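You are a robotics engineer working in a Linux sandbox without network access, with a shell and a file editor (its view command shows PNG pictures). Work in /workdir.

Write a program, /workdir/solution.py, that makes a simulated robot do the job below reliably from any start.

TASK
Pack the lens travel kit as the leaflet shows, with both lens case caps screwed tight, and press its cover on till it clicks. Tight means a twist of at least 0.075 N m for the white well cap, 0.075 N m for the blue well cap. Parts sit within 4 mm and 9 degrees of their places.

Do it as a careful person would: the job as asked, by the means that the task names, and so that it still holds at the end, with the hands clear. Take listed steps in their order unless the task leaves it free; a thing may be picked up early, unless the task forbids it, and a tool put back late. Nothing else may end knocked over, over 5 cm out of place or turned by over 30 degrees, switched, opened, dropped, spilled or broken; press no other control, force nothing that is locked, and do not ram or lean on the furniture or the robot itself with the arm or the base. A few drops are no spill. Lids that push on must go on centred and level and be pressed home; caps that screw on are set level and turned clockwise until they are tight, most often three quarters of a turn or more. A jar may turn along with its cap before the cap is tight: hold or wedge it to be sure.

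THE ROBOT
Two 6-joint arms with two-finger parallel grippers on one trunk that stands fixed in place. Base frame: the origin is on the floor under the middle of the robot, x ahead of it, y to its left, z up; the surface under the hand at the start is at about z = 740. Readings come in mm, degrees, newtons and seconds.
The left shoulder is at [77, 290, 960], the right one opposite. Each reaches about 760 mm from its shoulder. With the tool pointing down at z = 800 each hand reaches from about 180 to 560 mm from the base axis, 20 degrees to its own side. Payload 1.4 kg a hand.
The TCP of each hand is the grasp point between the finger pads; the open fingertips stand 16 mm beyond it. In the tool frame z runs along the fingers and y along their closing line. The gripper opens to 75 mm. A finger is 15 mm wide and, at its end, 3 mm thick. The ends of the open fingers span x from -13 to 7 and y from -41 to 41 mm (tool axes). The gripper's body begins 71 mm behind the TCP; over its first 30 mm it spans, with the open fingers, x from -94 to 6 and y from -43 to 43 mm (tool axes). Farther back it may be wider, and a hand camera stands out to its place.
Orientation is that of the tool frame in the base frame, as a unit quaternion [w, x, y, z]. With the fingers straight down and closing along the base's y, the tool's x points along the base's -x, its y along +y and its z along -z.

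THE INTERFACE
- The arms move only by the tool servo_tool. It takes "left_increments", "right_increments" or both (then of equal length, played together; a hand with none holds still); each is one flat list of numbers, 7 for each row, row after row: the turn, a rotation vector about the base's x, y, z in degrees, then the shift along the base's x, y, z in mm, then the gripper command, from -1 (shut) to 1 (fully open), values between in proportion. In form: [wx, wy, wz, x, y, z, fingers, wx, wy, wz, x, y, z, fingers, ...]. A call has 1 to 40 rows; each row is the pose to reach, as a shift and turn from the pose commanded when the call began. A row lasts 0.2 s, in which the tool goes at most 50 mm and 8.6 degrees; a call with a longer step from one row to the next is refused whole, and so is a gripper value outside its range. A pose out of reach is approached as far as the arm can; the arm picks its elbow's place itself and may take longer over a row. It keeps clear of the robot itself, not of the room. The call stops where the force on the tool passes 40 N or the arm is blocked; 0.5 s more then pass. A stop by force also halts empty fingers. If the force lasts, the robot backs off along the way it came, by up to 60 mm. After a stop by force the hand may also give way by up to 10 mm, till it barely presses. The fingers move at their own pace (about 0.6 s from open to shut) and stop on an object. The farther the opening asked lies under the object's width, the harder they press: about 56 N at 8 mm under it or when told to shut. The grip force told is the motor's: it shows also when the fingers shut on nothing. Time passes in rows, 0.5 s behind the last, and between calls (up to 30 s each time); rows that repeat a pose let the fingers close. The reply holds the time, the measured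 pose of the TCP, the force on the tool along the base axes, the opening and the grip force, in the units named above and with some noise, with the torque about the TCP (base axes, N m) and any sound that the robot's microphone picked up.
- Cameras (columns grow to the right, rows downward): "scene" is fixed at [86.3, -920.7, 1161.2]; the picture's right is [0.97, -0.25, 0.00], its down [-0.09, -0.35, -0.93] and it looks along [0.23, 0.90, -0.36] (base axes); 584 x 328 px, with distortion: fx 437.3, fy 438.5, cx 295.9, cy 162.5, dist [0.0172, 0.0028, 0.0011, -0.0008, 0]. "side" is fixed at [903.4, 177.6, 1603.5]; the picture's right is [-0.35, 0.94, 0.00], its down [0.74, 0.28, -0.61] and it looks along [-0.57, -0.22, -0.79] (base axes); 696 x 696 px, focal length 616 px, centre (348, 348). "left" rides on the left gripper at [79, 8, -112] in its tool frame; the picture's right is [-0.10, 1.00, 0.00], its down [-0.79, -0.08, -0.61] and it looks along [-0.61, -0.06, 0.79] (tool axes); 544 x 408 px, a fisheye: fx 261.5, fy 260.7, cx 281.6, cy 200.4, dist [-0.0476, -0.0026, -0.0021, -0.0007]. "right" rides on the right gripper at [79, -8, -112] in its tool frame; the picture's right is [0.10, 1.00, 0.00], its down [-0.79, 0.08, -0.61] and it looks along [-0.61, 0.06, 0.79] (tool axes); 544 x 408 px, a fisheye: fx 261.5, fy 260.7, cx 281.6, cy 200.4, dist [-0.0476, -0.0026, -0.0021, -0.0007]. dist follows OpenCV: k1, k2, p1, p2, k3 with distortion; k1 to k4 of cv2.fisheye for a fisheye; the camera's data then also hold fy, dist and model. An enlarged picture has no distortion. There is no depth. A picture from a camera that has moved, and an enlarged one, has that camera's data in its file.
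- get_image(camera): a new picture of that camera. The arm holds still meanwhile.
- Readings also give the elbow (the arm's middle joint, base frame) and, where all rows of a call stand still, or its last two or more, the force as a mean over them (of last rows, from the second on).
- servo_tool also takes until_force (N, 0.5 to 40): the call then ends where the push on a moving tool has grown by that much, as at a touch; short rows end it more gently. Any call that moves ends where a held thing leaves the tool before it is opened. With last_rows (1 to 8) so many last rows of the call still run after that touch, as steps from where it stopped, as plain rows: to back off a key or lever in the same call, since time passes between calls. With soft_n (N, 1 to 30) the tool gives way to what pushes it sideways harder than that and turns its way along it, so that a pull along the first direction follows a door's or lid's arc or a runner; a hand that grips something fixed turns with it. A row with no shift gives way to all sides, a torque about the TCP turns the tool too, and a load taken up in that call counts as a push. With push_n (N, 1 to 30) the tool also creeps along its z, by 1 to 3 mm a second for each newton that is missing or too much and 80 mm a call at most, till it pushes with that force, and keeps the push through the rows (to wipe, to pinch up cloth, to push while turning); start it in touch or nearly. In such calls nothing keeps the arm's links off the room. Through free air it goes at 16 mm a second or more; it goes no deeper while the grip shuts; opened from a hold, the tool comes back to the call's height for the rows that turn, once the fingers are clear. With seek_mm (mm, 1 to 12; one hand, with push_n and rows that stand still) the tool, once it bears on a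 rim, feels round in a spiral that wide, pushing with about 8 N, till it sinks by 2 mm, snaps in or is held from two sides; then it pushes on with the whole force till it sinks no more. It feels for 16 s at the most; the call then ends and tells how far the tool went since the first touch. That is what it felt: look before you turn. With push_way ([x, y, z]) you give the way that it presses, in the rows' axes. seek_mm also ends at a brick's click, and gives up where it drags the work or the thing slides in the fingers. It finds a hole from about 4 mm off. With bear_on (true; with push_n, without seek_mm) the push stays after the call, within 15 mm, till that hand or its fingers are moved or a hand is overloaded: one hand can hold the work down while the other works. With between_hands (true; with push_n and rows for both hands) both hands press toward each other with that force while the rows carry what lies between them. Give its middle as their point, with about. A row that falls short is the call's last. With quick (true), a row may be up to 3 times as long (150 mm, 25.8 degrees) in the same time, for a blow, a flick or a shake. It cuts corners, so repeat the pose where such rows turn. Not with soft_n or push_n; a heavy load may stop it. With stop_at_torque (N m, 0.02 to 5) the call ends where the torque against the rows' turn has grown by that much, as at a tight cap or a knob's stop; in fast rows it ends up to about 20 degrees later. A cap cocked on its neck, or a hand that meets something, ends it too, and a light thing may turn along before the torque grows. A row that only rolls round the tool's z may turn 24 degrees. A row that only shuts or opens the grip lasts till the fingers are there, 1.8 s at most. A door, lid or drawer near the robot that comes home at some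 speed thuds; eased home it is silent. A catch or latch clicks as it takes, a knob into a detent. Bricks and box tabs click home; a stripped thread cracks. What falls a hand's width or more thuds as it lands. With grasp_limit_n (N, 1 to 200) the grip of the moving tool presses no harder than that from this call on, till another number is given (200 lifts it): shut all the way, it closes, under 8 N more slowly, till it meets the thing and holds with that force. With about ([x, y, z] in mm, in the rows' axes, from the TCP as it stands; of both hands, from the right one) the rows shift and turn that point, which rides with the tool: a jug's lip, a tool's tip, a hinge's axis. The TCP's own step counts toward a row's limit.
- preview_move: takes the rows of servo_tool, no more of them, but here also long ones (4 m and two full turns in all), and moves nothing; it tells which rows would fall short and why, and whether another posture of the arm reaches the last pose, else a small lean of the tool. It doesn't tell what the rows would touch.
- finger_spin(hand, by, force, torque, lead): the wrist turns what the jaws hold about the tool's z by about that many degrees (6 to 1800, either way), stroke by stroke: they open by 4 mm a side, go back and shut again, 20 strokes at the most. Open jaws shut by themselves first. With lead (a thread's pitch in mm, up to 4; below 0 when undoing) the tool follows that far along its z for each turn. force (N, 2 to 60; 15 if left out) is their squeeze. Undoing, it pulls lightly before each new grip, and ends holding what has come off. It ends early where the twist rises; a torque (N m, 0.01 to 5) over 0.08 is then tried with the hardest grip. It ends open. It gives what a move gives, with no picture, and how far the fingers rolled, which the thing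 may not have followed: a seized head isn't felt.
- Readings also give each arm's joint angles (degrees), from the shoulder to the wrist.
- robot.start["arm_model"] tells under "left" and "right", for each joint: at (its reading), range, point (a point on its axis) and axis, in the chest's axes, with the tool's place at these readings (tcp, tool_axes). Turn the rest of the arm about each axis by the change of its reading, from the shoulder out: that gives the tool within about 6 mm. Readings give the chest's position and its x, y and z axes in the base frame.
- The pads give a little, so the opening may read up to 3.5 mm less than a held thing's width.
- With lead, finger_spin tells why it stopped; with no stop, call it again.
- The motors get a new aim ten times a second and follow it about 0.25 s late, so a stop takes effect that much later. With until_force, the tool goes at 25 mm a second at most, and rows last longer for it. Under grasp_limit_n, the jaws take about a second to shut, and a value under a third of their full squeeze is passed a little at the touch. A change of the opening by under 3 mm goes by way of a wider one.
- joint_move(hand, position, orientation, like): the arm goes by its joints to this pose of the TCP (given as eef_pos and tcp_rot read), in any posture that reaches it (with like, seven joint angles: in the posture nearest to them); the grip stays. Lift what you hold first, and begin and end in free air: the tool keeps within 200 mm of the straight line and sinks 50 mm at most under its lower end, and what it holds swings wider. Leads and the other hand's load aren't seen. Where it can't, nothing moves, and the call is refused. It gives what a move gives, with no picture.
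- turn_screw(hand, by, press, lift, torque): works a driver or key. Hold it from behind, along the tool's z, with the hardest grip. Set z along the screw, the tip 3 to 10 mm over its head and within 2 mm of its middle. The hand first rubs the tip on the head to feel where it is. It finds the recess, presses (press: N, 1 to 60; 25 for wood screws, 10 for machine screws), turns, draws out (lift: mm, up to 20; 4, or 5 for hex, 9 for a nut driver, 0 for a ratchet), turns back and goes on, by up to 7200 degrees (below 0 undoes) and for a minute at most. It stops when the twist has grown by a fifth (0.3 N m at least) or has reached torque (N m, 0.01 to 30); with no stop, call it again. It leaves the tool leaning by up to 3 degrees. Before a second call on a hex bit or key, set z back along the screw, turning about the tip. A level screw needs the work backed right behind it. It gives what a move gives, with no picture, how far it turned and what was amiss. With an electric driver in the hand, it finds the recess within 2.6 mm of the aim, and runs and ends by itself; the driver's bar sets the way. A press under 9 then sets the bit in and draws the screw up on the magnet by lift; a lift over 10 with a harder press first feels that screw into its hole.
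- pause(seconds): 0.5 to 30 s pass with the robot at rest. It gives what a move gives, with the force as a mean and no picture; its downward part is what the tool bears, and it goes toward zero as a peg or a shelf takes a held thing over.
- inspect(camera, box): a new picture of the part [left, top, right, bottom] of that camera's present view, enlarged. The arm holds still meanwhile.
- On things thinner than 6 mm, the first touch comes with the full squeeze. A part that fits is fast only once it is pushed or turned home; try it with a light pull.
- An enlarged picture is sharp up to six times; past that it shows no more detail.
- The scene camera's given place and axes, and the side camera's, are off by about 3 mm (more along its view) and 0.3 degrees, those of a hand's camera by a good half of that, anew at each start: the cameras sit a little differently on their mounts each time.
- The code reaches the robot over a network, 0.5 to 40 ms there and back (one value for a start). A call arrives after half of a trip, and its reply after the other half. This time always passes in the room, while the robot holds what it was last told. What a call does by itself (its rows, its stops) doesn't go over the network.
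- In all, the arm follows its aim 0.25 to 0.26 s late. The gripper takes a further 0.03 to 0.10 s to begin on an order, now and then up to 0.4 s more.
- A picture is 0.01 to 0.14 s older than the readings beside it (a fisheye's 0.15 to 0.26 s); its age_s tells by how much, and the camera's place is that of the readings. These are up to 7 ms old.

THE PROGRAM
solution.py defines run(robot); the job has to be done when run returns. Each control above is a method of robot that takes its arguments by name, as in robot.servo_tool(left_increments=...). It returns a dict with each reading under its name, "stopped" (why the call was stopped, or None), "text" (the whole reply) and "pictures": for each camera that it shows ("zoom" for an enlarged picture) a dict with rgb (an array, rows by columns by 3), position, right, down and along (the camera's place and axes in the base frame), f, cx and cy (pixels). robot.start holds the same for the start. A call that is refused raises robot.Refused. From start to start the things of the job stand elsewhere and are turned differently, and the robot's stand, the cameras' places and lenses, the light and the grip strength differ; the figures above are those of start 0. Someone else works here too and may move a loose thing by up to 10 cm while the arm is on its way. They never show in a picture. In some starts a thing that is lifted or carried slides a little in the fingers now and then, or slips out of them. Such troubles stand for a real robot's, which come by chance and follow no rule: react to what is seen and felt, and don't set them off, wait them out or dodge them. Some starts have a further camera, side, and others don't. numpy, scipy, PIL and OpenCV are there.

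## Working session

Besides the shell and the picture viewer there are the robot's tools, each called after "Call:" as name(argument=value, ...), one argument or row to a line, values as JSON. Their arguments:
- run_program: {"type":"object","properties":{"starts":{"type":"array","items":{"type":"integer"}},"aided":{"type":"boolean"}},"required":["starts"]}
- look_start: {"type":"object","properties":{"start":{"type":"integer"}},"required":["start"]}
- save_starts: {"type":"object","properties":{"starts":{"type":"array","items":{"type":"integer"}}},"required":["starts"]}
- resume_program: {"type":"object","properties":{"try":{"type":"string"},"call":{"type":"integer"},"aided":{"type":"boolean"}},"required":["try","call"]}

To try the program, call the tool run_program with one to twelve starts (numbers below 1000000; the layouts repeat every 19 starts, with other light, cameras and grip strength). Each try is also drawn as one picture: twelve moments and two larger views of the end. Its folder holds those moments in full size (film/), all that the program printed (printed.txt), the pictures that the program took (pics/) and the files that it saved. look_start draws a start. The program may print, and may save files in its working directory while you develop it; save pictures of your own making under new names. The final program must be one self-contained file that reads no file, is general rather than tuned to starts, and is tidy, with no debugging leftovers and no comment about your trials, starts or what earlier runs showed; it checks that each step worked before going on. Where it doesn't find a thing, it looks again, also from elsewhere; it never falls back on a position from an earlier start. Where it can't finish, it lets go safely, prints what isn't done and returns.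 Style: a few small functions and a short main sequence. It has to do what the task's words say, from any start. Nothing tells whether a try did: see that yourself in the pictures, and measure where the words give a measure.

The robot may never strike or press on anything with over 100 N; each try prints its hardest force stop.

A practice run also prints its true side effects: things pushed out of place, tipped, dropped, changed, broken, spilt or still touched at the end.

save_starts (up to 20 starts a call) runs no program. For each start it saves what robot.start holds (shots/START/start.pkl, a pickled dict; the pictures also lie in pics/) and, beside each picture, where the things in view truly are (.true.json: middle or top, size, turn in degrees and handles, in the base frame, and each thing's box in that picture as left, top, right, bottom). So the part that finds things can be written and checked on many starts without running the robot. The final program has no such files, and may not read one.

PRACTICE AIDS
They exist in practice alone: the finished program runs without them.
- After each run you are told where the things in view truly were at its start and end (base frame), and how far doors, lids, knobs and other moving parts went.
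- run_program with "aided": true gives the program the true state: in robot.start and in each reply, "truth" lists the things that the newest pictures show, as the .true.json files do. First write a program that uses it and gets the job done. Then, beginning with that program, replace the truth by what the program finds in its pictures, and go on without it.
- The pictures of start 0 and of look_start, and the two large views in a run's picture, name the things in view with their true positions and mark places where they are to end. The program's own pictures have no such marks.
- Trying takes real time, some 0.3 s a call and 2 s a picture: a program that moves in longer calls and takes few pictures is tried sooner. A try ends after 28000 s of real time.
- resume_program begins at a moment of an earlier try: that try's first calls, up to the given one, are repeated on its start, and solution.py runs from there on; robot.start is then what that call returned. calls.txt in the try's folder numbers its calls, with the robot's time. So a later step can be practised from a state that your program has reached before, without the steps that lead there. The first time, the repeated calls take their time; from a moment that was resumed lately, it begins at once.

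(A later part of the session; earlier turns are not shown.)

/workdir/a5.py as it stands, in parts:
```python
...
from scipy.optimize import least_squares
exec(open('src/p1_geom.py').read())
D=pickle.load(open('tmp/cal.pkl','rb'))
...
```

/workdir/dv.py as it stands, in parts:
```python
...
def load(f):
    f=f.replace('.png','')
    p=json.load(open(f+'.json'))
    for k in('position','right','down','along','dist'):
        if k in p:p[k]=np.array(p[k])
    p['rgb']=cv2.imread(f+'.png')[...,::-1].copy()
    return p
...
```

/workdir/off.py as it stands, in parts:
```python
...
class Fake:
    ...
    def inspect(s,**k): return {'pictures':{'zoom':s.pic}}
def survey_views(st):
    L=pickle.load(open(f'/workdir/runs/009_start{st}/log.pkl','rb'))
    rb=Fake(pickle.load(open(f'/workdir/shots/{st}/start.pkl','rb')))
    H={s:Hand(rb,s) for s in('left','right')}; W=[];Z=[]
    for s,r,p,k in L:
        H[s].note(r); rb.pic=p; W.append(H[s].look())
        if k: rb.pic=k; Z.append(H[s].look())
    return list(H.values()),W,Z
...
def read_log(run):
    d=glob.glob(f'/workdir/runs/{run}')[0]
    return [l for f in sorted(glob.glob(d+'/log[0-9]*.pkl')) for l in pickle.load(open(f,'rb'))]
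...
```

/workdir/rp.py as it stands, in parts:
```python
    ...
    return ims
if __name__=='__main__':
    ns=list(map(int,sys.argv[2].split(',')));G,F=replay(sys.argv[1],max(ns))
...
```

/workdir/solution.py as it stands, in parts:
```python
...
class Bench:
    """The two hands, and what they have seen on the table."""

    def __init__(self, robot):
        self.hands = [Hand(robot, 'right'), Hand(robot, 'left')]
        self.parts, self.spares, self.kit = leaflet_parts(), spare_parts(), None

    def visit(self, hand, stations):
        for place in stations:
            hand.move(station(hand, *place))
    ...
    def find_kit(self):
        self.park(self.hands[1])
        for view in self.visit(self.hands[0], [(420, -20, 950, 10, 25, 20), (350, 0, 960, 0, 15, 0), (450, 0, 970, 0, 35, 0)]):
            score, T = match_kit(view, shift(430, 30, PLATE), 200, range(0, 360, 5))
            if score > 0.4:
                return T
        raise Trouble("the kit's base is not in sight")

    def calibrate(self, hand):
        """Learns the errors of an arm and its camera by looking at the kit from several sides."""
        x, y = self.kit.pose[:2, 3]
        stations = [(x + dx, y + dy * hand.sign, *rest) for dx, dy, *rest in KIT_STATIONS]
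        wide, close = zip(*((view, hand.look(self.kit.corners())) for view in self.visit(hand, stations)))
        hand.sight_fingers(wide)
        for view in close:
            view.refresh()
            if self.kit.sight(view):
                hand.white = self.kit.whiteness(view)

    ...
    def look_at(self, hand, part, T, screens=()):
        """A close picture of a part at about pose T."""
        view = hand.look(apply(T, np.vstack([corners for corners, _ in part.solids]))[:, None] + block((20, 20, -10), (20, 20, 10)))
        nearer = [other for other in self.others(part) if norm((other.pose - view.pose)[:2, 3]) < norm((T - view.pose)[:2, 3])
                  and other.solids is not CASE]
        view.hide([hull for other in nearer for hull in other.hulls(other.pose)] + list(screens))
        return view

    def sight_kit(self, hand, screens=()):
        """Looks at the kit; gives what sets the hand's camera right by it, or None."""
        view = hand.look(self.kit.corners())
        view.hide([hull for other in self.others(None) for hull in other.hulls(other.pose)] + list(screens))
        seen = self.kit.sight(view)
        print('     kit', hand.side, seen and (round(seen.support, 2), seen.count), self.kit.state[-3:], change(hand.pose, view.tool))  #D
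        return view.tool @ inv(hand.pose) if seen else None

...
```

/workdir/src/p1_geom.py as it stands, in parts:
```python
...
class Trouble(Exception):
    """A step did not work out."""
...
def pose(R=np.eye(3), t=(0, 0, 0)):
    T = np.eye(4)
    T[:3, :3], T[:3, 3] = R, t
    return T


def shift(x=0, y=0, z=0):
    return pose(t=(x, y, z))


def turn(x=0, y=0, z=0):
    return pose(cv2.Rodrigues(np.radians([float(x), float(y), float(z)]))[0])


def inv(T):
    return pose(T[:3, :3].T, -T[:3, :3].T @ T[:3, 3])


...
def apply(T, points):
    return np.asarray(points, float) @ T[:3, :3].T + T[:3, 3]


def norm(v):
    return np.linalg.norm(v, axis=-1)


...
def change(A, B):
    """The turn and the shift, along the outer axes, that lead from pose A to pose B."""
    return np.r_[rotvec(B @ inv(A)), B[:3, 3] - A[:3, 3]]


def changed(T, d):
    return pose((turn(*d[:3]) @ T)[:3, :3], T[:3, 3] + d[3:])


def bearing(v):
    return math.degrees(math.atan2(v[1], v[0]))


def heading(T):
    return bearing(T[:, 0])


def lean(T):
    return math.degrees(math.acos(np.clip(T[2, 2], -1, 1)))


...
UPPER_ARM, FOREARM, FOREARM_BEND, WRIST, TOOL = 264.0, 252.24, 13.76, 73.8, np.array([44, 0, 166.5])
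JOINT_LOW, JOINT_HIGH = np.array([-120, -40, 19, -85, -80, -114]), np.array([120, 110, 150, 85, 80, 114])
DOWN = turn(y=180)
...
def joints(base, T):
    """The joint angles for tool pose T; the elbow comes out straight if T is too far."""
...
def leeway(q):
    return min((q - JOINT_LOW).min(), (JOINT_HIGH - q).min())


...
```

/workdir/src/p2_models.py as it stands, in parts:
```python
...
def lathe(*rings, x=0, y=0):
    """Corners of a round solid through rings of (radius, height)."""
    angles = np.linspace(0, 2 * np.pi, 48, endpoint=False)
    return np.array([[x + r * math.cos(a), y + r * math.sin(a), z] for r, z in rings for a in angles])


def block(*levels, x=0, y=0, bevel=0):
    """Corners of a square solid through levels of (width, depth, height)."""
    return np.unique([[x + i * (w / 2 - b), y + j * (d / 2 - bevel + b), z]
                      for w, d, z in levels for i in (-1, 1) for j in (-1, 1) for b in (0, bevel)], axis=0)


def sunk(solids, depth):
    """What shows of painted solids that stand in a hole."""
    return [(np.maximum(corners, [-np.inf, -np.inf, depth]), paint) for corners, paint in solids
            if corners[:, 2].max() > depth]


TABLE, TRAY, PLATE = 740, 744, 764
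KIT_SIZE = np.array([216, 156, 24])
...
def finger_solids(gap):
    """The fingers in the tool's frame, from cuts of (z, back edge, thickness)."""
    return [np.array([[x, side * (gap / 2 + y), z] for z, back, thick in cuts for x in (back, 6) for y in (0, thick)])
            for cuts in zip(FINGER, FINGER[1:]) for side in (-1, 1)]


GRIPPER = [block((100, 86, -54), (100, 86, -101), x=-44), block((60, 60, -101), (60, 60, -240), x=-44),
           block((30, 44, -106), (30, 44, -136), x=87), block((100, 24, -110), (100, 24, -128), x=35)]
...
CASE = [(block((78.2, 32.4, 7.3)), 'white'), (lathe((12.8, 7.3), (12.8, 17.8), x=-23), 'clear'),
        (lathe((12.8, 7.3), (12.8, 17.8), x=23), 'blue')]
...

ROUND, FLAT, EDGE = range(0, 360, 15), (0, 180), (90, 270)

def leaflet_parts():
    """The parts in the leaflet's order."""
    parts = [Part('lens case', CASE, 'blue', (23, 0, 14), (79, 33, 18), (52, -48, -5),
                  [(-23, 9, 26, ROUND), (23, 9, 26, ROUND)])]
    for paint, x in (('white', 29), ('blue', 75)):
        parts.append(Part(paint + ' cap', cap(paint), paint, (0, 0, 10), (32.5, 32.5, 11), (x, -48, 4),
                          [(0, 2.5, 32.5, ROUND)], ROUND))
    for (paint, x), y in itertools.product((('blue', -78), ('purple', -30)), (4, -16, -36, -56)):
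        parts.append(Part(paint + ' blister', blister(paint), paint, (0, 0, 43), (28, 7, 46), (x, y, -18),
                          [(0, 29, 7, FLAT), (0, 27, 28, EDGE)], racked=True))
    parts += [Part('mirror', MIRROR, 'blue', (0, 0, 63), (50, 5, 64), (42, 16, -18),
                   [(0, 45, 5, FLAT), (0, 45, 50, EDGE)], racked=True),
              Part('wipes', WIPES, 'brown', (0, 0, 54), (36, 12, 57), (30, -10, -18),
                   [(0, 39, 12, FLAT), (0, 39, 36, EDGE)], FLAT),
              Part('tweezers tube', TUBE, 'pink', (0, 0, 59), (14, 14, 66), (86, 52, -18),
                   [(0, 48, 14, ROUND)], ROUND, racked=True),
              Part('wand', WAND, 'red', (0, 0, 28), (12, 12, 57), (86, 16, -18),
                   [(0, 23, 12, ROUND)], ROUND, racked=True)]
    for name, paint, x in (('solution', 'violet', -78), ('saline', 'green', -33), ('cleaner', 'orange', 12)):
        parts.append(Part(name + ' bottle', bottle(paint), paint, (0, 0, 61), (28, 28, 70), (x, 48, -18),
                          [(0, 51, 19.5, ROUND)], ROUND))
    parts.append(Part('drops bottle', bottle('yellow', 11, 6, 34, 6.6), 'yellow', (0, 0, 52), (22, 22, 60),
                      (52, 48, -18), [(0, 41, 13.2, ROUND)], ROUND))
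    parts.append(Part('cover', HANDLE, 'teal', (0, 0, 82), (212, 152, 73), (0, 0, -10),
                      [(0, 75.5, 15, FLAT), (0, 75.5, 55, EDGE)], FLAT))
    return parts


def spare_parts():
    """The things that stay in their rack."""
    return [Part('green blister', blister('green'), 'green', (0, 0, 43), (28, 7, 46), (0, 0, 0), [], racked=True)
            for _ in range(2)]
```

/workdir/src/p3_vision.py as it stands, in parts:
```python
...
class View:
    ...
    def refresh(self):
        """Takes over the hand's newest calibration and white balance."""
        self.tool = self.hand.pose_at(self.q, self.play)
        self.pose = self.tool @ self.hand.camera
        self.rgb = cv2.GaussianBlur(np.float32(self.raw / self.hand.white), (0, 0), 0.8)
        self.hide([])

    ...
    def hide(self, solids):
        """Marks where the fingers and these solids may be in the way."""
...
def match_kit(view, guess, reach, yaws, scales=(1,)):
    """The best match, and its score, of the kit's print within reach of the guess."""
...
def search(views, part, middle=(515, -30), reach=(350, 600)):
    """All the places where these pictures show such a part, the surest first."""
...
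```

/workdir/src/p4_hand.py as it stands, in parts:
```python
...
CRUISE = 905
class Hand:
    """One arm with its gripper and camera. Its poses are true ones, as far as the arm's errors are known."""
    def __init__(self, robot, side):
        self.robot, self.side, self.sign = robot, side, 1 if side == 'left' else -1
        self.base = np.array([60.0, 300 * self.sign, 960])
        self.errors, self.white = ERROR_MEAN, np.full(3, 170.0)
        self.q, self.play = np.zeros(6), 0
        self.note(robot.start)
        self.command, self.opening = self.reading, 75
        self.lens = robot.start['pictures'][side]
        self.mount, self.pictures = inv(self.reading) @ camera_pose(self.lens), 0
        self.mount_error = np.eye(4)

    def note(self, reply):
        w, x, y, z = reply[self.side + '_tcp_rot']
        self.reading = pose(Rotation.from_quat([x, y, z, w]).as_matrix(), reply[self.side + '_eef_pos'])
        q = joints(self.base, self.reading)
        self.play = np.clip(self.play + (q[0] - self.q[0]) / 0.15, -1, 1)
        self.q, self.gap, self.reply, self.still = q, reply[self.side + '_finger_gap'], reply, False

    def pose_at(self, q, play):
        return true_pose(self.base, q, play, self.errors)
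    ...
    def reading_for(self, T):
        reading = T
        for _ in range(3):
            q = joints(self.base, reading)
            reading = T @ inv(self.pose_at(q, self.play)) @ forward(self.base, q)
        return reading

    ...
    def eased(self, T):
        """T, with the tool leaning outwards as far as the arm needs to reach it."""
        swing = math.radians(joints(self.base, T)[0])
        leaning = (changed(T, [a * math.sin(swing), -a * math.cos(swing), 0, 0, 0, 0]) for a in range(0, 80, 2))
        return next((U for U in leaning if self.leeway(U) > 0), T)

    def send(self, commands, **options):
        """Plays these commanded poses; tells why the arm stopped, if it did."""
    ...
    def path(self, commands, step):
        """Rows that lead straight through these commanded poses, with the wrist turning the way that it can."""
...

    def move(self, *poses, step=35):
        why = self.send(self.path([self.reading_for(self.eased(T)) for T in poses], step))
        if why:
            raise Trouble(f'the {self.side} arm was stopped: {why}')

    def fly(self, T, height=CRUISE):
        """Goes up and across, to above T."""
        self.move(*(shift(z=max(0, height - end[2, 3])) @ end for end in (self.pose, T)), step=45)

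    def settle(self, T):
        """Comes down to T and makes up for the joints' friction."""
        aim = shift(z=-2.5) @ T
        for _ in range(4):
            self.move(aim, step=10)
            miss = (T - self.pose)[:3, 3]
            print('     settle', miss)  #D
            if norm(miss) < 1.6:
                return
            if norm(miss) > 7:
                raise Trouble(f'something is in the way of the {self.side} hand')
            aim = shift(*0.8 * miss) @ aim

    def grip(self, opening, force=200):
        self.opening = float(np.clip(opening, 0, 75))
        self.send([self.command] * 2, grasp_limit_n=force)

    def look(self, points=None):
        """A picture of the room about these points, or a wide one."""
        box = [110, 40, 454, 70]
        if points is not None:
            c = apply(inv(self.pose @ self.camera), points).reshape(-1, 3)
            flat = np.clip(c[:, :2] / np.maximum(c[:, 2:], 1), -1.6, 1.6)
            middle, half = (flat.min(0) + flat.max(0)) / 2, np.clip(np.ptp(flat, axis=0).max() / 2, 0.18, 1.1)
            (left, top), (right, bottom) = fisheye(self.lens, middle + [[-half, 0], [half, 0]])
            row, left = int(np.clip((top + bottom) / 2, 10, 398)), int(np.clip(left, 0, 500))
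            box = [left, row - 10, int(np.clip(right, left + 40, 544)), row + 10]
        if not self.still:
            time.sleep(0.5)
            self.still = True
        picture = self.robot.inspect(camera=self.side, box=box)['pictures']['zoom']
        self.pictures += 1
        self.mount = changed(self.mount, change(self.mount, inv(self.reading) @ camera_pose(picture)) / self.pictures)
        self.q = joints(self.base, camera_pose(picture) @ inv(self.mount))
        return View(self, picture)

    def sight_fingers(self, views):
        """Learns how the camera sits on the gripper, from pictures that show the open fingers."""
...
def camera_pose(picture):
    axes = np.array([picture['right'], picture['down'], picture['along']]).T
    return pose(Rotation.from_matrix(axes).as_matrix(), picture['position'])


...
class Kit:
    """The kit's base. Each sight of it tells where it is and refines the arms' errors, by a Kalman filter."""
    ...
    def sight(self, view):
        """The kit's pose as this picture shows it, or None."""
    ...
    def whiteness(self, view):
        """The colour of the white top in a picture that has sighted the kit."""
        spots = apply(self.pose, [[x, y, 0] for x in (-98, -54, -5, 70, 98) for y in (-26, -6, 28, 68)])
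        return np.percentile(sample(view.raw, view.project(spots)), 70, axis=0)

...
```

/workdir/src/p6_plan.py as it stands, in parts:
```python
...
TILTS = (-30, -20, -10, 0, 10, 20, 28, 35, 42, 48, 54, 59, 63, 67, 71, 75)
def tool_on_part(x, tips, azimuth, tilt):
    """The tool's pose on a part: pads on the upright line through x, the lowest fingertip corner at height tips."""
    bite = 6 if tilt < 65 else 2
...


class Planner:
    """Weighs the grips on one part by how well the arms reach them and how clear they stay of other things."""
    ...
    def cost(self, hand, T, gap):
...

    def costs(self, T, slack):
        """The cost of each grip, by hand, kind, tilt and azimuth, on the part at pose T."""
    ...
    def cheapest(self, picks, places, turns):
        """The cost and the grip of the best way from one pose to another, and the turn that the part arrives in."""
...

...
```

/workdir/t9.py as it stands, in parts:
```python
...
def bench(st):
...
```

```bash
cd /workdir && cat > q.py <<'E'
from off import *
L=read_log('019_*');print(L[8][2]['stopped']);print(L[11][2]['stopped'],L[14][2]['stopped'])
E
python3 q.py; grep . runs/019_start3/printed.txt | grep -v ' kit \|settle' | tr -s ' ' | cut -c1-170 | head -20; python3 t9.py 5 9 10 13 17 18
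```

```text
stopped in row 21 (right hand): the torque grew by the amount asked; the commanded pose is now the measured one
None None
1 first pos [ 0.44 0.7 10.77] az 16 lag [0.59 6.77] F [0.8, 1.4, 3.8] T [-0.3, -0.04, 0.01] 30.9 58.0 169.7
-324.92603725241804 -124.92603725241804
7 grip pos [ 0.09 -0.06 14.32] az -125 lag [0.03 2.38] F [-0.1, 0.9, 0.9] T [0.01, 0.02, 0.03] 31.5 21.2 181.9
 TEXT 8 servo_tool ['stopped in row 21 (right hand): the torque grew by the amount asked; the commanded pose is now the measured one']
8 second pos [ 1.94 0.22 13.06] az -235 lag [0. 0.] F [0.4, 1.3, 0.4] T [0.05, -0.02, -0.09] 31.5 20.5 189.4
11 second pos [ 5.26 1.58 12.5 ] az -253 lag [1.59 6.09] F [-1.5, -2.7, 3.3] T [0.12, 0.0, 0.31] 31.3 20.0 192.2
14 second pos [ 9.75 0.21 13.03] az 87 lag [0.06 6.64] F [0.3, -2.9, 2.7] T [0.09, -0.03, 0.15] 30.3 20.5 194.9
22 hard pos [ 2.07 0.08 13.89] az -128 lag [2.18 3.47] F [6.9, 2.7, 1.5] T [-0.27, 0.17, 0.64] 30.9 58.2 205.2
25 hard pos [ 2.59 0.76 13.69] az -132 lag [2.44 3.32] F [5.1, 1.2, 0.5] T [-0.09, 0.09, 0.62] 30.9 57.7 207.2
28 hard pos [ 5.91 -1.01 13.16] az -137 lag [2.61 8.86] F [6.4, 0.1, 4.4] T [-0.35, 0.34, 0.76] 30.9 58.2 209.3
 ~~~~~~^^^^^^^^^^^^^^^^^^^^^^^^^^^^^^^^^^^^^^^^^^^^^^^^^^^^^^^^^^^^^^^^^^^^^^^^^^^^^^^
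 File "solution.py", line 552, in send
 self.note(self.robot.servo_tool(**{self.side + '_increments': np.ravel(rows).tolist()}, **options))
 ~~~~~~~~~~~~~~~~~~~~~^^^^^^^^^^^^^^^^^^^^^^^^^^^^^^^^^^^^^^^^^^^^^^^^^^^^^^^^^^^^^^^^^^^
 File "solution.py", line 994, in call
 r=getattr(s.r,name)(**k); s.n+=1
 ~~~~~~~~~~~~^^
5; wipes c1292(1235+1) r k1 t71 cl-10/9; t9
9; wipes cinf(inf+1) r k0 t-30 cl-67/2; cleaner  c5(3+0) r k0 t54 cl39/15; t9
10; solution c4(0+1) r k0 t48 cl47/26; cleaner  cinf(inf+1) r k0 t-30 cl46/2; t9
13; blue bli c7(0+3) r k0 t48 cl12/4; cleaner  c4(2+0) r k0 t48 cl37/18; cover c7(1+1) l k1 t54 cl25/23; t9
17; solution c4(0+1) r k0 t48 cl45/26; saline b c42(37+1) r k0 t71 cl-2/17; t9
18; blue bli cinf(1+1) r k0 t-30 cl2/4; t9
```

```bash
cd /workdir && cat > q.py <<'E'
from t9 import *
np.set_printoptions(precision=0,suppress=True,linewidth=170)
for st in(5,9,4,14):
    b=bench(st);p=[p for p in b.parts if p.name=='wipes'][0];h=b.hands[0]
    print(st,p.pose[:3,3],'yaw',heading(p.pose),'radial',bearing(p.pose[:3,3]-h.base),norm((p.pose[:3,3]-h.base)[:2]),'tube',b.parts[13].pose[:2,3],h.errors[9:12])
    P=Planner(b,p)
    for az in ROUND:
        c=[(P.cost(h,p.pose@tool_on_part(0,42,az,t),30),t) for t in TILTS];c=min(c)
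        if c[0]<1e4:print('  az',az,'%.0f t%d'%c,end=';')
    print()
b=bench(18);print('kit',b.kit.state[-3:])
B=[p for p in b.parts if 'blister' in p.name]
for p in B:
    P=Planner(b,p);A=P.costs(p.pose,12);print(p.name,p.pose[:2,3],[('%.0f'%P.cheapest(A,P.costs(b.kit.pose@o.seat,5),[0])[0],P.index[1],TILTS[P.index[2]]) for o in B if o.name==p.name])
E
python3 q.py | sed 's/np.int64//g'
```

```text
5 [ 609. -329.  742.] yaw 102.25433985338562 radial -2.991575764394543 549.9934906787147 tube [ 423. -385.] [ 1.  1. -1.]
  az 135 8 t-20;  az 150 5 t-30;  az 225 2406 t54;  az 240 752 t54;  az 255 107 t54;  az 270 43 t63;  az 285 15 t63;  az 300 6 t67;  az 315 5 t59;  az 330 2 t59;
9 [ 784. -349.  743.] yaw 133.08661072940725 radial -3.8757792958089397 725.978824168439 tube [ 526. -381.] [ 4. -3. -1.]
  az 225 40 t59;  az 240 4 t63;  az 255 5986 t71;
4 [ 736. -343.  742.] yaw 151.0782510550308 radial -3.643765240021109 677.4912590634768 tube [ 504. -236.] [-3.  2. -0.]
  az 165 1 t59;  az 180 0 t59;  az 195 0 t54;  az 210 0 t54;  az 225 0 t59;  az 240 0 t63;  az 255 85 t71;
14 [ 614. -265.  742.] yaw 18.426535965537525 radial 3.5711080876263286 554.8726262338001 tube [ 404. -181.] [ 2. -1. -1.]
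  az 0 0 t35;  az 15 0 t28;  az 30 0 t35;  az 45 0 t42;  az 60 1 t54;  az 105 2 t-30;  az 225 2 t-20;  az 285 0 t42;  az 300 0 t42;  az 315 0 t42;  az 330 0 t42;  az 345 0 t35;
kit [441. -24.  82.]
blue blister [340. 177.] [('8', (1), -10), ('8', (1), -10), ('inf', (0), -30), ('inf', (0), -30)]
blue blister [339. 353.] [('1', (0), 20), ('2', (0), 28), ('2', (0), 28), ('3', (0), 35)]
blue blister [288. 308.] [('2', (0), 20), ('2', (0), 28), ('3', (0), 28), ('4', (0), 35)]
blue blister [289. 221.] [('inf', (0), -30), ('inf', (0), -30), ('inf', (0), -30), ('inf', (0), -30)]
purple blister [288. 176.] [('5', (0), -30), ('4', (0), -20), ('4', (0), -20), ('3', (0), -20)]
purple blister [340. 309.] [('0', (0), 10), ('1', (0), 20), ('1', (0), 20), ('2', (0), 28)]
purple blister [288. 352.] [('1', (0), 10), ('2', (0), 20), ('2', (0), 20), ('3', (0), 28)]
purple blister [340. 265.] [('1', (0), 10), ('1', (0), 20), ('1', (0), 20), ('2', (0), 28)]
```

```bash
cd /workdir && cat > q.py <<'E'
from t9 import *
np.set_printoptions(precision=0,suppress=True,linewidth=170)
S=pickle.load(open('shots/18/start.pkl','rb'));print([j['range'] for j in S['arm_model']['left']['joints']] if 'joints' in S['arm_model']['left'] else S['arm_model']['left'])
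b=bench(18);p=b.parts[6];print(heading(p.pose))
for h in b.hands:
  for az in(0,90,180,270):
    for t in(-45,-30,0,30,45,60):
        T=tool_on_part(0,29,az,t);q1=joints(h.base,h.reading_for(p.pose@T));Q=[joints(h.base,h.reading_for(b.kit.pose@o.seat@T)) for o in b.parts[3:7]];q2=max(Q,key=leeway)
        if min(leeway(q1),leeway(q2))>-15:print(h.side,az,t,q1,q2)
E
python3 q.py | cut -c1-600
```

```text
{'at': [19.99, 19.17, 0.0, 85.97, 74.62, 89.49, 20.04], 'range': [[-148.0, 173.0], [-88.0, 118.0], [0.0, 0.0], [2.0, 175.0], [-88.0, 88.0], [2.0, 178.0], [-118.0, 118.0]], 'point': [[60.0, 300.0, -40.9], [78.8, 293.1, 0.0], [78.8, 293.1, 0.0], [160.2, 263.5, 249.4], [397.2, 177.3, 243.3], [434.6, 163.7, 169.5], [397.6, 176.9, 134.0]], 'axis': [[0.0, 0.0, -1.0], [0.3418, 0.9398, 0.0], [0.0, 0.0, 0.0], [0.3418, 0.9398, 0.0], [0.3418, 0.9398, 0.0], [0.9398, -0.3418, 0.0042], [-0.0009, 0.0099, 1.0]], 'slides': [False, False, False, False, False, False, False], 'tcp': [353.7, 175.6, 3.0], 'tool_axe
-87.17156417965091
right 180 0 [ 68.  83.  14.  82.  -1. -22.] [ 19.  48.  81.  51.  -1. 120.]
right 270 0 [  70.   82.   14.   83.   -1. -110.] [25. 50. 77. 52. -1. 35.]
right 270 30 [  62.   83.   14.   98.  -27. -122.] [27. 39. 99. 16. 16. 34.]
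left 0 -45 [-45.  49. 107.  60. -28.  35.] [ -30.   67.   63.   27.   42. -118.]
left 0 -30 [-41.  36. 118.  47. -21.  44.] [ -33.   68.   51.   45.   28. -116.]
left 0 0 [-28.  15. 136.  28.   0.  61.] [ -40.   82.   14.   83.    1. -120.]
left 180 -30 [ 12.  21. 144.  20.  30. -77.] [-53.  88.  14.  99. -20.  43.]
left 180 0 [ -8.   9. 143.  26.   0. -99.] [-51.  82.  14.  82.   1.  49.]
left 180 30 [ -29.   19.  130.   46.  -25. -124.] [-43.  58.  62.  40.  25.  52.]
```

```bash
cd /workdir
python3 - <<'E'
import re
def sub(f,a,b):
    s=open(f).read(); assert s.count(a)==1,(f,a,s.count(a)); open(f,'w').write(s.replace(a,b))
sub('src/p1_geom.py',"np.array([-120, -40, 19, -85, -80, -114]), np.array([120, 110, 150, 85, 80, 114])","np.array([-120, -40, 19, -86, -80, -117]), np.array([120, 110, 150, 86, 80, 117])")
sub('src/p2_models.py',"ROUND, FLAT, EDGE = range(0, 360, 15), (0, 180), (90, 270)","ROUND, FLAT, EDGE, CORNERS = range(0, 360, 15), (0, 180), (90, 270), (60, 75, 105, 120, 240, 255, 285, 300)")
sub('src/p2_models.py',"[(0, 39, 12, FLAT), (0, 39, 36, EDGE)], FLAT)","[(0, 39, 12, FLAT), (0, 39, 36, EDGE), (0, 39, 37, CORNERS)], FLAT)")
sub('src/p4_hand.py',"""        self.q, self.play = np.zeros(6), 0
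""","""        self.q, self.play, self.heard = np.zeros(6), 0, ''
""")
sub('src/p4_hand.py',"""        self.mount, self.pictures = inv(self.reading) @ camera_pose(self.lens), 0
        self.mount_error = np.eye(4)
""","""        self.mount, self.mount_error = inv(self.reading) @ camera_pose(self.lens), np.eye(4)
""")
sub('src/p4_hand.py',"""reply[self.side + '_finger_gap'], reply, False
""","""reply[self.side + '_finger_gap'], reply, False
        self.heard += reply.get('heard') or ''
""")
sub('src/p4_hand.py',"""    def move(self, *poses, step=35):
        why = self.send(self.path([self.reading_for(self.eased(T)) for T in poses], step))
""","""    def move(self, *poses, step=35):
        why = self.send(self.path([self.reading_for(self.eased(T)) for T in poses], step))
""")
sub('src/p4_hand.py',"""            self.move(aim, step=10)
""","""            self.move(aim, aim, step=10)
""")
sub('src/p4_hand.py',"norm(miss) < 1.6","norm(miss) < 1.9")
sub('src/p4_hand.py',"shift(*0.8 * miss)","shift(*0.6 * miss)")
sub('src/p4_hand.py',"""        if not self.still:
            time.sleep(0.5)
            self.still = True
        picture = self.robot.inspect(camera=self.side, box=box)['pictures']['zoom']
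        self.pictures += 1
        self.mount = changed(self.mount, change(self.mount, inv(self.reading) @ camera_pose(picture)) / self.pictures)
        self.q = joints(self.base, camera_pose(picture) @ inv(self.mount))
""","""        for _ in range(4):
            time.sleep(0 if self.still else 0.5)
            picture = self.robot.inspect(camera=self.side, box=box)['pictures']['zoom']
            before, self.reading = self.reading, camera_pose(picture) @ inv(self.mount)
            self.still = norm((self.reading - before)[:3, 3]) < 1.5
            if self.still:
                break
        self.q = joints(self.base, self.reading)
""")
sub('src/p4_hand.py',"""    def grip(self, opening, force=200):
        self.opening = float(np.clip(opening, 0, 75))
        self.send([self.command] * 2, grasp_limit_n=force)
""","""    def grip(self, opening):
        self.opening = min(opening, 75)
        self.send([self.command] * 2)
""")
E
cat > src/p5_bench.py <<'E'


# ---------------------------------------------------------------- the bench

# Places to look from: x, y, z, and the tool's roll, outward lean and turn.
STATIONS = {'right': [(450, -50, 950, 10, 28, 20), (450, -250, 950, 0, 25, -10), (560, -380, 950, 0, 38, 10),
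                      (450, -480, 950, -10, 25, 40), (270, -480, 950, 0, 0, -20), (270, -280, 950, 0, 5, 25),
                      (290, -70, 950, 0, 0, -20)],
            'left': [(420, 80, 950, -10, 25, -20), (520, 260, 950, 0, 30, 10), (440, 400, 950, 10, 20, -35),
                     (300, 400, 950, 0, 0, -20), (290, 140, 950, 0, 0, 25)]}
FIRST_STATIONS = [(420, -20, 950, 10, 25, 20), (350, 0, 960, 0, 15, 0), (450, 0, 970, 0, 35, 0)]
KIT_STATIONS = [(-90, 60, 900, 0, 0, -40), (-20, 20, 900, -12, 30, -80), (-30, 0, 885, 12, 20, 30),
                (-40, 20, 885, 0, 10, 85)]
SIDESTEPS = [(0, 0, 0, 0, 0, 0), (-30, -50, -30, 0, 0, 30), (50, 30, -20, 0, 5, -30)]


def station(hand, x, y, z, roll, outward, spin):
    return shift(x, y, z) @ turn(z=bearing([x, y, z] - hand.base)) @ turn(roll, -outward) @ turn(z=spin) @ DOWN


class Bench:
    """The two hands, and what they have seen on the table."""

    def __init__(self, robot):
        self.hands = [Hand(robot, 'right'), Hand(robot, 'left')]
        self.parts, self.spares = leaflet_parts(), spare_parts()
        self.kit, self.tray, self.working, self.rounds = None, None, self.hands[1], 0

    def use(self, hand):
        """Makes room for a hand: the one that worked last goes aside, to where its camera overlooks the kit."""
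        idle, self.working = self.working, hand
        if idle is not hand:
            x, y = self.kit.pose[:2, 3] if self.kit else (430, 30)
            place = np.array([300, y + 330 * idle.sign, CRUISE])
            spin = np.clip(bearing([x, y, 0] - place) - bearing(place - idle.base), -75, 75)
            idle.fly(station(idle, *place, 0, 0, spin) @ turn(y=-35))

    def visit(self, hand, stations):
        self.use(hand)
        for place in stations:
            hand.fly(station(hand, *place), 885)
            yield hand.look()

    def find_kit(self):
        for view in self.visit(self.hands[0], FIRST_STATIONS):
            score, T = match_kit(view, shift(430, 30, PLATE), 200, range(0, 360, 5))
            if score > 0.4:
                self.kit = Kit(self.hands, T)
                return
        raise Trouble("the kit's base is not in sight")

    def calibrate(self, hand):
        """Learns the errors of an arm and its camera by looking at the kit from several sides."""
        x, y = self.kit.pose[:2, 3]
        stations = [(x + dx, y + dy * hand.sign, *rest) for dx, dy, *rest in KIT_STATIONS]
        wide, close = zip(*((view, hand.look(self.kit.corners())) for view in self.visit(hand, stations)))
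        hand.sight_fingers(wide)
        for view in close:
            view.refresh()
            if self.kit.sight(view):
                hand.white = self.kit.whiteness(view)

    def look_round(self):
        """Looks over the table, each time from other places. Each loose part gets the surest place that is vacant."""
        sidestep, finds = SIDESTEPS[self.rounds % len(SIDESTEPS)], {}
        self.rounds += 1
        hands = self.working, self.other_hand(self.working)
        views = [view for hand in hands for view in self.visit(hand, np.add(STATIONS[hand.side], sidestep))]
        earlier = {part: part.pose for part in self.parts + self.spares if not part.packed}
        for part in earlier:
            part.pose, part.showing = None, sunk(part.solids, 12 * part.racked)
        for part in sorted(earlier, key=lambda part: -part.size.max()):
            if part.name not in finds:
                finds[part.name] = search(views, part)
                print('  find', part.name, *['%.2f %s' % (s, T[:3, 3].round()) for s, T in finds[part.name][:6] if s > 0.2])  #D
            places = [T for score, T in finds[part.name] if score > 0.35]
            places += [T for other, T in earlier.items() if other.name == part.name and T is not None]
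            part.pose = next((T for T in places if self.vacant(part, T)), None)

    def find(self, *parts):
        for _ in SIDESTEPS:
            if any(part.pose is None for part in parts):
                self.look_round()
        for part in parts:
            if part.pose is None:
                raise Trouble(f'the {part.name} is not in sight')

    def survey(self):
        """Finds the kit, the arms' errors and the parts. The tool rack tells where its tray is."""
        self.find_kit()
        for hand in self.hands:
            self.calibrate(hand)
        self.find(*self.parts)
        mirror, tube, wand = (part.pose[:3, 3] for part in self.parts if part.name in ('mirror', 'tweezers tube', 'wand'))
        self.tray = shift(*tube[:2]) @ turn(z=bearing(mirror - wand) - 90) @ shift(-40, 13)

    def others(self, part):
        return [other for other in self.parts + self.spares if other is not part and other.pose is not None]

    def vacant(self, part, T):
        taken = [(other.pose, other.size + 30 * (part.racked and other.racked)) for other in self.others(part)]
        taken.append((self.kit.pose, KIT_SIZE))
        return all(np.any(abs(apply(inv(U) @ T, part.core)[:2]) > size[:2] / 2 + 4) for U, size in taken)

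    def other_hand(self, hand):
        return self.hands[hand is self.hands[0]]

    def look_at(self, hand, part, T, screens=()):
        """A close picture of a part at about pose T."""
        corners = apply(T, np.vstack([corners for corners, _ in part.solids]))
        view = hand.look(corners[:, None] + block((20, 20, -10), (20, 20, 10)))
        nearer = [other for other in self.others(part)
                  if norm((other.pose - view.pose)[:2, 3]) < norm((T - view.pose)[:2, 3]) and other.solids is not CASE]
        view.hide([hull for other in nearer for hull in other.hulls(other.pose)] + list(screens))
        return view

    def sight_kit(self, hand, screens=()):
        """Looks at the kit; gives what sets the hand's camera right by it, or None."""
        view = hand.look(self.kit.corners())
        view.hide([hull for other in self.others(None) for hull in other.hulls(other.pose)] + list(screens))
        seen = self.kit.sight(view)
        print('     kit', hand.side, seen and (round(seen.support, 2), seen.count), self.kit.state[-3:], change(hand.pose, view.tool))  #D
        for part in self.parts:
            if part.packed:
                part.pose = self.kit.pose @ part.seat
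        return view.tool @ inv(hand.pose) if seen else None

    def obstacles(self, part):
        """The other parts, the tray's rim and rack, the leaflet that leans behind it, the kit and the table."""
        x, y = self.tray[:2, 3]
        walls = [(5, 240, 6, -158, 0), (5, 240, 6, 158, 0), (320, 5, 6, 0, -118), (320, 5, 6, 0, 118), (40, 220, 14, 40, 0)]
        hulls = [hull for other in self.others(part) for hull in other.hulls(other.pose)]
        hulls += [apply(self.tray, block((w, d, TRAY + h), x=dx, y=dy)) for w, d, h, dx, dy in walls]
        hulls.append(np.array([[x + dx, y + dy, TABLE + h] for dy in (88, 560) for dx, h in ((165, 0), (340, 280))]))
        return hulls + [apply(self.kit.pose, block((*KIT_SIZE[:2], -3))), block((4000, 4000, TABLE - 2))]
E
cat > src/p6_plan.py <<'E'


# ---------------------------------------------------------------- choosing a grip

Grip = collections.namedtuple('Grip', 'hand tool width')
Plan = collections.namedtuple('Plan', 'cost grip stopover')
TILTS = range(-30, 80, 5)
UNSTEADY = {EDGE: 1, CORNERS: 5}


def tool_on_part(x, tips, azimuth, tilt):
    """The tool's pose on a part: pads on the upright line through x, the lowest fingertip corner at height tips."""
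    bite = 6 if tilt < 70 else 2
    height = tips + bite * math.cos(math.radians(tilt)) + 6.5 * abs(math.sin(math.radians(tilt)))
    return shift(x, 0, height) @ turn(z=azimuth) @ turn(y=-tilt) @ DOWN @ shift(0.5, 0, bite - 16)


def turned(costs, angle):
    """The costs of the grips if the part stands turned by this angle."""
    return np.roll(costs, -angle // ROUND.step, axis=-1)


class Planner:
    """Weighs the grips on one part by how well the arms reach them and how clear they stay of other things."""

    def __init__(self, bench, part):
        self.bench, self.part = bench, part
        around = np.r_[np.arange(0, 360, 7.5) + heading(bench.kit.pose), np.arange(0, 360, 90) + heading(bench.tray)]
        self.ways = np.array([[math.cos(a) * math.cos(b), math.sin(a) * math.cos(b), math.sin(b)]
                              for a in np.radians(around) for b in np.radians([0, 10, 20, 32, 45, 60, 75, 90])])
        self.extents = np.array([(hull @ self.ways.T).max(0) for hull in bench.obstacles(part)])

    def clearances(self, hulls):
        """How far these solids stay from each obstacle, if they come from above."""
        nearest = (np.array(hulls) @ self.ways.T).min(1)
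        return (nearest[:, None] - self.extents).max(2).min(0)

    def cost(self, hand, T, gap):
        room = hand.leeway(T)
        if room < 0 or hand.leeway(shift(z=25) @ T) < 0:
            return np.inf
        clear = self.clearances(apply(T, finger_solids(gap) + GRIPPER))
        return 4 * math.exp(-room / 6) + 10 * np.exp(-clear / 2.5).sum()

    def costs(self, T, slack, turns=(0,)):
        """The cost of each grip, by hand, kind, tilt and azimuth, on the part at pose T in any of these turns."""
        table = np.full((2, len(self.part.grips), len(TILTS), len(ROUND)), np.inf)
        for index in np.ndindex(table.shape):
            azimuths = self.part.grips[index[1]][3]
            if any((ROUND[index[3]] - angle) % 360 in azimuths for angle in turns):
                hand, tool, width = self.grip(index)
                table[index] = self.cost(hand, T @ tool, width + slack)
                table[index] += (TILTS[index[2]] / 35) ** 2 + UNSTEADY.get(azimuths, 0)
        return table

    def grip(self, index):
        x, tips, width, _ = self.part.grips[index[1]]
        return Grip(self.bench.hands[index[0]], tool_on_part(x, tips, ROUND[index[3]], TILTS[index[2]]), width)

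    def cheapest(self, costs):
        return self.grip(np.unravel_index(costs.argmin(), costs.shape))

    def picks(self):
        return self.costs(self.part.pose, 12)

    def places(self):
        costs = self.costs(self.bench.kit.pose @ self.part.seat, 5)
        return np.min([turned(costs, angle) for angle in self.part.turns], axis=0)

    def stopovers(self):
        """Free places on the tray where the part can be set down and gripped anew."""
        room = lathe((norm(self.part.size[:2]) / 2, 0))
        spots = [self.bench.tray @ shift(x, y, TRAY) for x in (-105, -35, 110) for y in (-65, 0, 65)]
        return [T for T in spots if not self.part.racked and self.clearances([apply(T, room)]).min() > 2]

    def plan(self):
        """The best grip that takes the part to its seat, or first to a stopover if that is much easier."""
        picks, places = self.picks(), self.places()
        plans = [Plan((picks + places).min(), self.cheapest(picks + places), None)]
        for spot in self.stopovers() if plans[0].cost > picks.min() + places.min() + 10 else []:
            costs = self.costs(spot, 12, ROUND)
            for angle in ROUND:
                there, on = picks + turned(costs, angle), turned(costs, angle) + places
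                plans.append(Plan(there.min() + on.min() + 10, self.cheapest(there), spot @ turn(z=angle)))
        return min(plans, key=lambda plan: plan.cost)

    def best_seat(self, grip, held):
        """The seat, in the turn that the hand best brings the held part to."""
        return min((self.part.seat @ turn(z=angle) for angle in self.part.turns),
                   key=lambda seat: self.cost(grip.hand, self.bench.kit.pose @ seat @ inv(held), grip.width + 5))

    def opening(self, width, T):
        """The jaws' opening, at tool pose T, that leaves the most room to both the part and its neighbours."""
        def crowding(slack):
            clear = self.clearances(apply(T, finger_solids(width + slack)))
            return np.exp(-np.r_[clear, slack / 2] / 2.5).sum()
        return width + min(range(6, 20, 2), key=crowding)


def share_out(bench, alike):
    """Of parts that are alike, gives each seat the one that is best brought there."""
    planners = [Planner(bench, part) for part in alike]
    picks, places = [(planner.picks(), planner.part.pose) for planner in planners], [p.places() for p in planners]
    best = min(itertools.permutations(picks),
               key=lambda order: sum(min((pick + place).min(), 1e3) for (pick, _), place in zip(order, places)))
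    for part, (_, T) in zip(alike, best):
        part.pose = T
E
cat > t9.py <<'E'
from off import *
LAY={**pickle.load(open('tmp/layA.pkl','rb')),**pickle.load(open('tmp/layB.pkl','rb'))}
def bench(st):
    b=Bench(Fake(pickle.load(open(f'shots/{st}/start.pkl','rb'))));D=LAY[st]
    b.kit=Kit(b.hands,np.eye(4));b.kit.state=D['kit']
    for h in b.hands: i=D['order'].index(h.side);h.errors=D['kit'][23*i:23*i+23]
    for p,T in zip(b.parts+b.spares,D['poses']): p.pose=T
    if b.parts[-1].pose is None: b.parts[-1].pose=shift(585,245,744)@turn(z=-90)
    b.find_kit=b.calibrate=b.find=lambda *a:0;b.survey();return b
def tell(g): return '%s w%d t%d z%d'%(g.hand.side[0],g.width,180-lean(g.tool)+.5,g.tool[2,3])
if __name__=='__main__':
  for st in map(int,sys.argv[1:]):
    b=bench(st);o=[];t0=time.time()
    for p in b.parts:
        if p.pose is None: o.append(p.name+' missing');continue
        al=[x for x in b.parts if x.name==p.name and not x.packed and x.pose is not None]
        if len(al)>1: share_out(b,al)
        for k in range(3):
            P=Planner(b,p);c,g,s=P.plan()
            if c>14 or lean(g.tool)<135 or s is not None: o.append('%s c%.0f %s %s'%(p.name[:8],c,tell(g),'' if s is None else 'HOP %s'%s[:2,3].round()))
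            if s is None: break
            p.pose=s
        p.seat=P.best_seat(g,inv(g.tool));p.pose=b.kit.pose@p.seat;p.packed=True
    print(st,*o,'t%.0f'%(time.time()-t0),sep='; ')
E
(python3 t9.py 0 1 2 3 4 5 6 7 8 9 > tmp/a.txt 2>&1 &  python3 t9.py 10 11 12 13 14 15 16 17 18 > tmp/b.txt 2>&1; wait); cat tmp/a.txt tmp/b.txt
```

```text
0; t16
Traceback (most recent call last):
  File "/workdir/t9.py", line 13, in <module>
    b=bench(st);o=[];t0=time.time()
  File "/workdir/t9.py", line 4, in bench
    b=Bench(Fake(pickle.load(open(f'shots/{st}/start.pkl','rb'))));D=LAY[st]
                                                                     ~~~^^^^
KeyError: 1
10; solution c4 r w19 t50 z65 ; cleaner  cinf r w19 t30 z68 ; t15
11; t16
Traceback (most recent call last):
  File "/workdir/t9.py", line 13, in <module>
    b=bench(st);o=[];t0=time.time()
  File "/workdir/t9.py", line 4, in bench
    b=Bench(Fake(pickle.load(open(f'shots/{st}/start.pkl','rb'))));D=LAY[st]
                                                                     ~~~^^^^
KeyError: 12
```

```bash
cd /workdir && export OMP_NUM_THREADS=1 OPENBLAS_NUM_THREADS=1; (python3 t9.py 2 3 4 5 6 7 8 9 > tmp/a.txt 2>&1 &  python3 t9.py 13 14 15 16 17 18 > tmp/b.txt 2>&1; wait); cat tmp/a.txt tmp/b.txt
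```

```text
2; cleaner  c4 r w19 t50 z65 ; t15
3; t17
4; mirror c4 l w5 t50 z59 ; wipes c6 r w12 t50 z53 ; t16
5; t17
6; wand c77773098624987 l w12 t65 z35 ; t17
7; t15
8; t15
9; wipes c70 r w37 t65 z51 HOP [ 450. -303.]; cleaner  c5 r w19 t55 z65 ; t29
13; cleaner  c4 r w19 t50 z65 ; t14
14; t17
15; t17
16; t18
17; saline b c715 r w19 t75 z60 ; t17
18; t15
```

```bash
cd /workdir && cat > q.py <<'E'
from t9 import *
np.set_printoptions(precision=0,suppress=True,linewidth=170)
b=bench(6);print(b.kit.state[-3:])
for p in b.parts[11:]: print(p.name,p.pose[:3,3])
for p in b.parts[:14]: p.pose=b.kit.pose@p.seat
p=b.parts[14];P=Planner(b,p);A=P.picks();B=P.places();print(A.min(),B.min())
import json
for t in json.load(open(glob.glob('shots/6/pics/*scene.true.json')[0])): print(t if 'wand' in str(t) or 'solution' in str(t) else '',end='')
E
python3 q.py | cut -c1-900
```

```text
[358.  92. 167.]
mirror [ 455. -158.  745.]
wipes [ 291. -296.  744.]
tweezers tube [ 454. -238.  746.]
wand [781. 174. 744.]
solution bottle [ 420. -309.  743.]
saline bottle [ 530. -187.  745.]
cleaner bottle [ 571. -401.  744.]
drops bottle [ 310. -359.  740.]
cover [488. 343. 745.]
77773098624919.98 0.9713657606691674
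```

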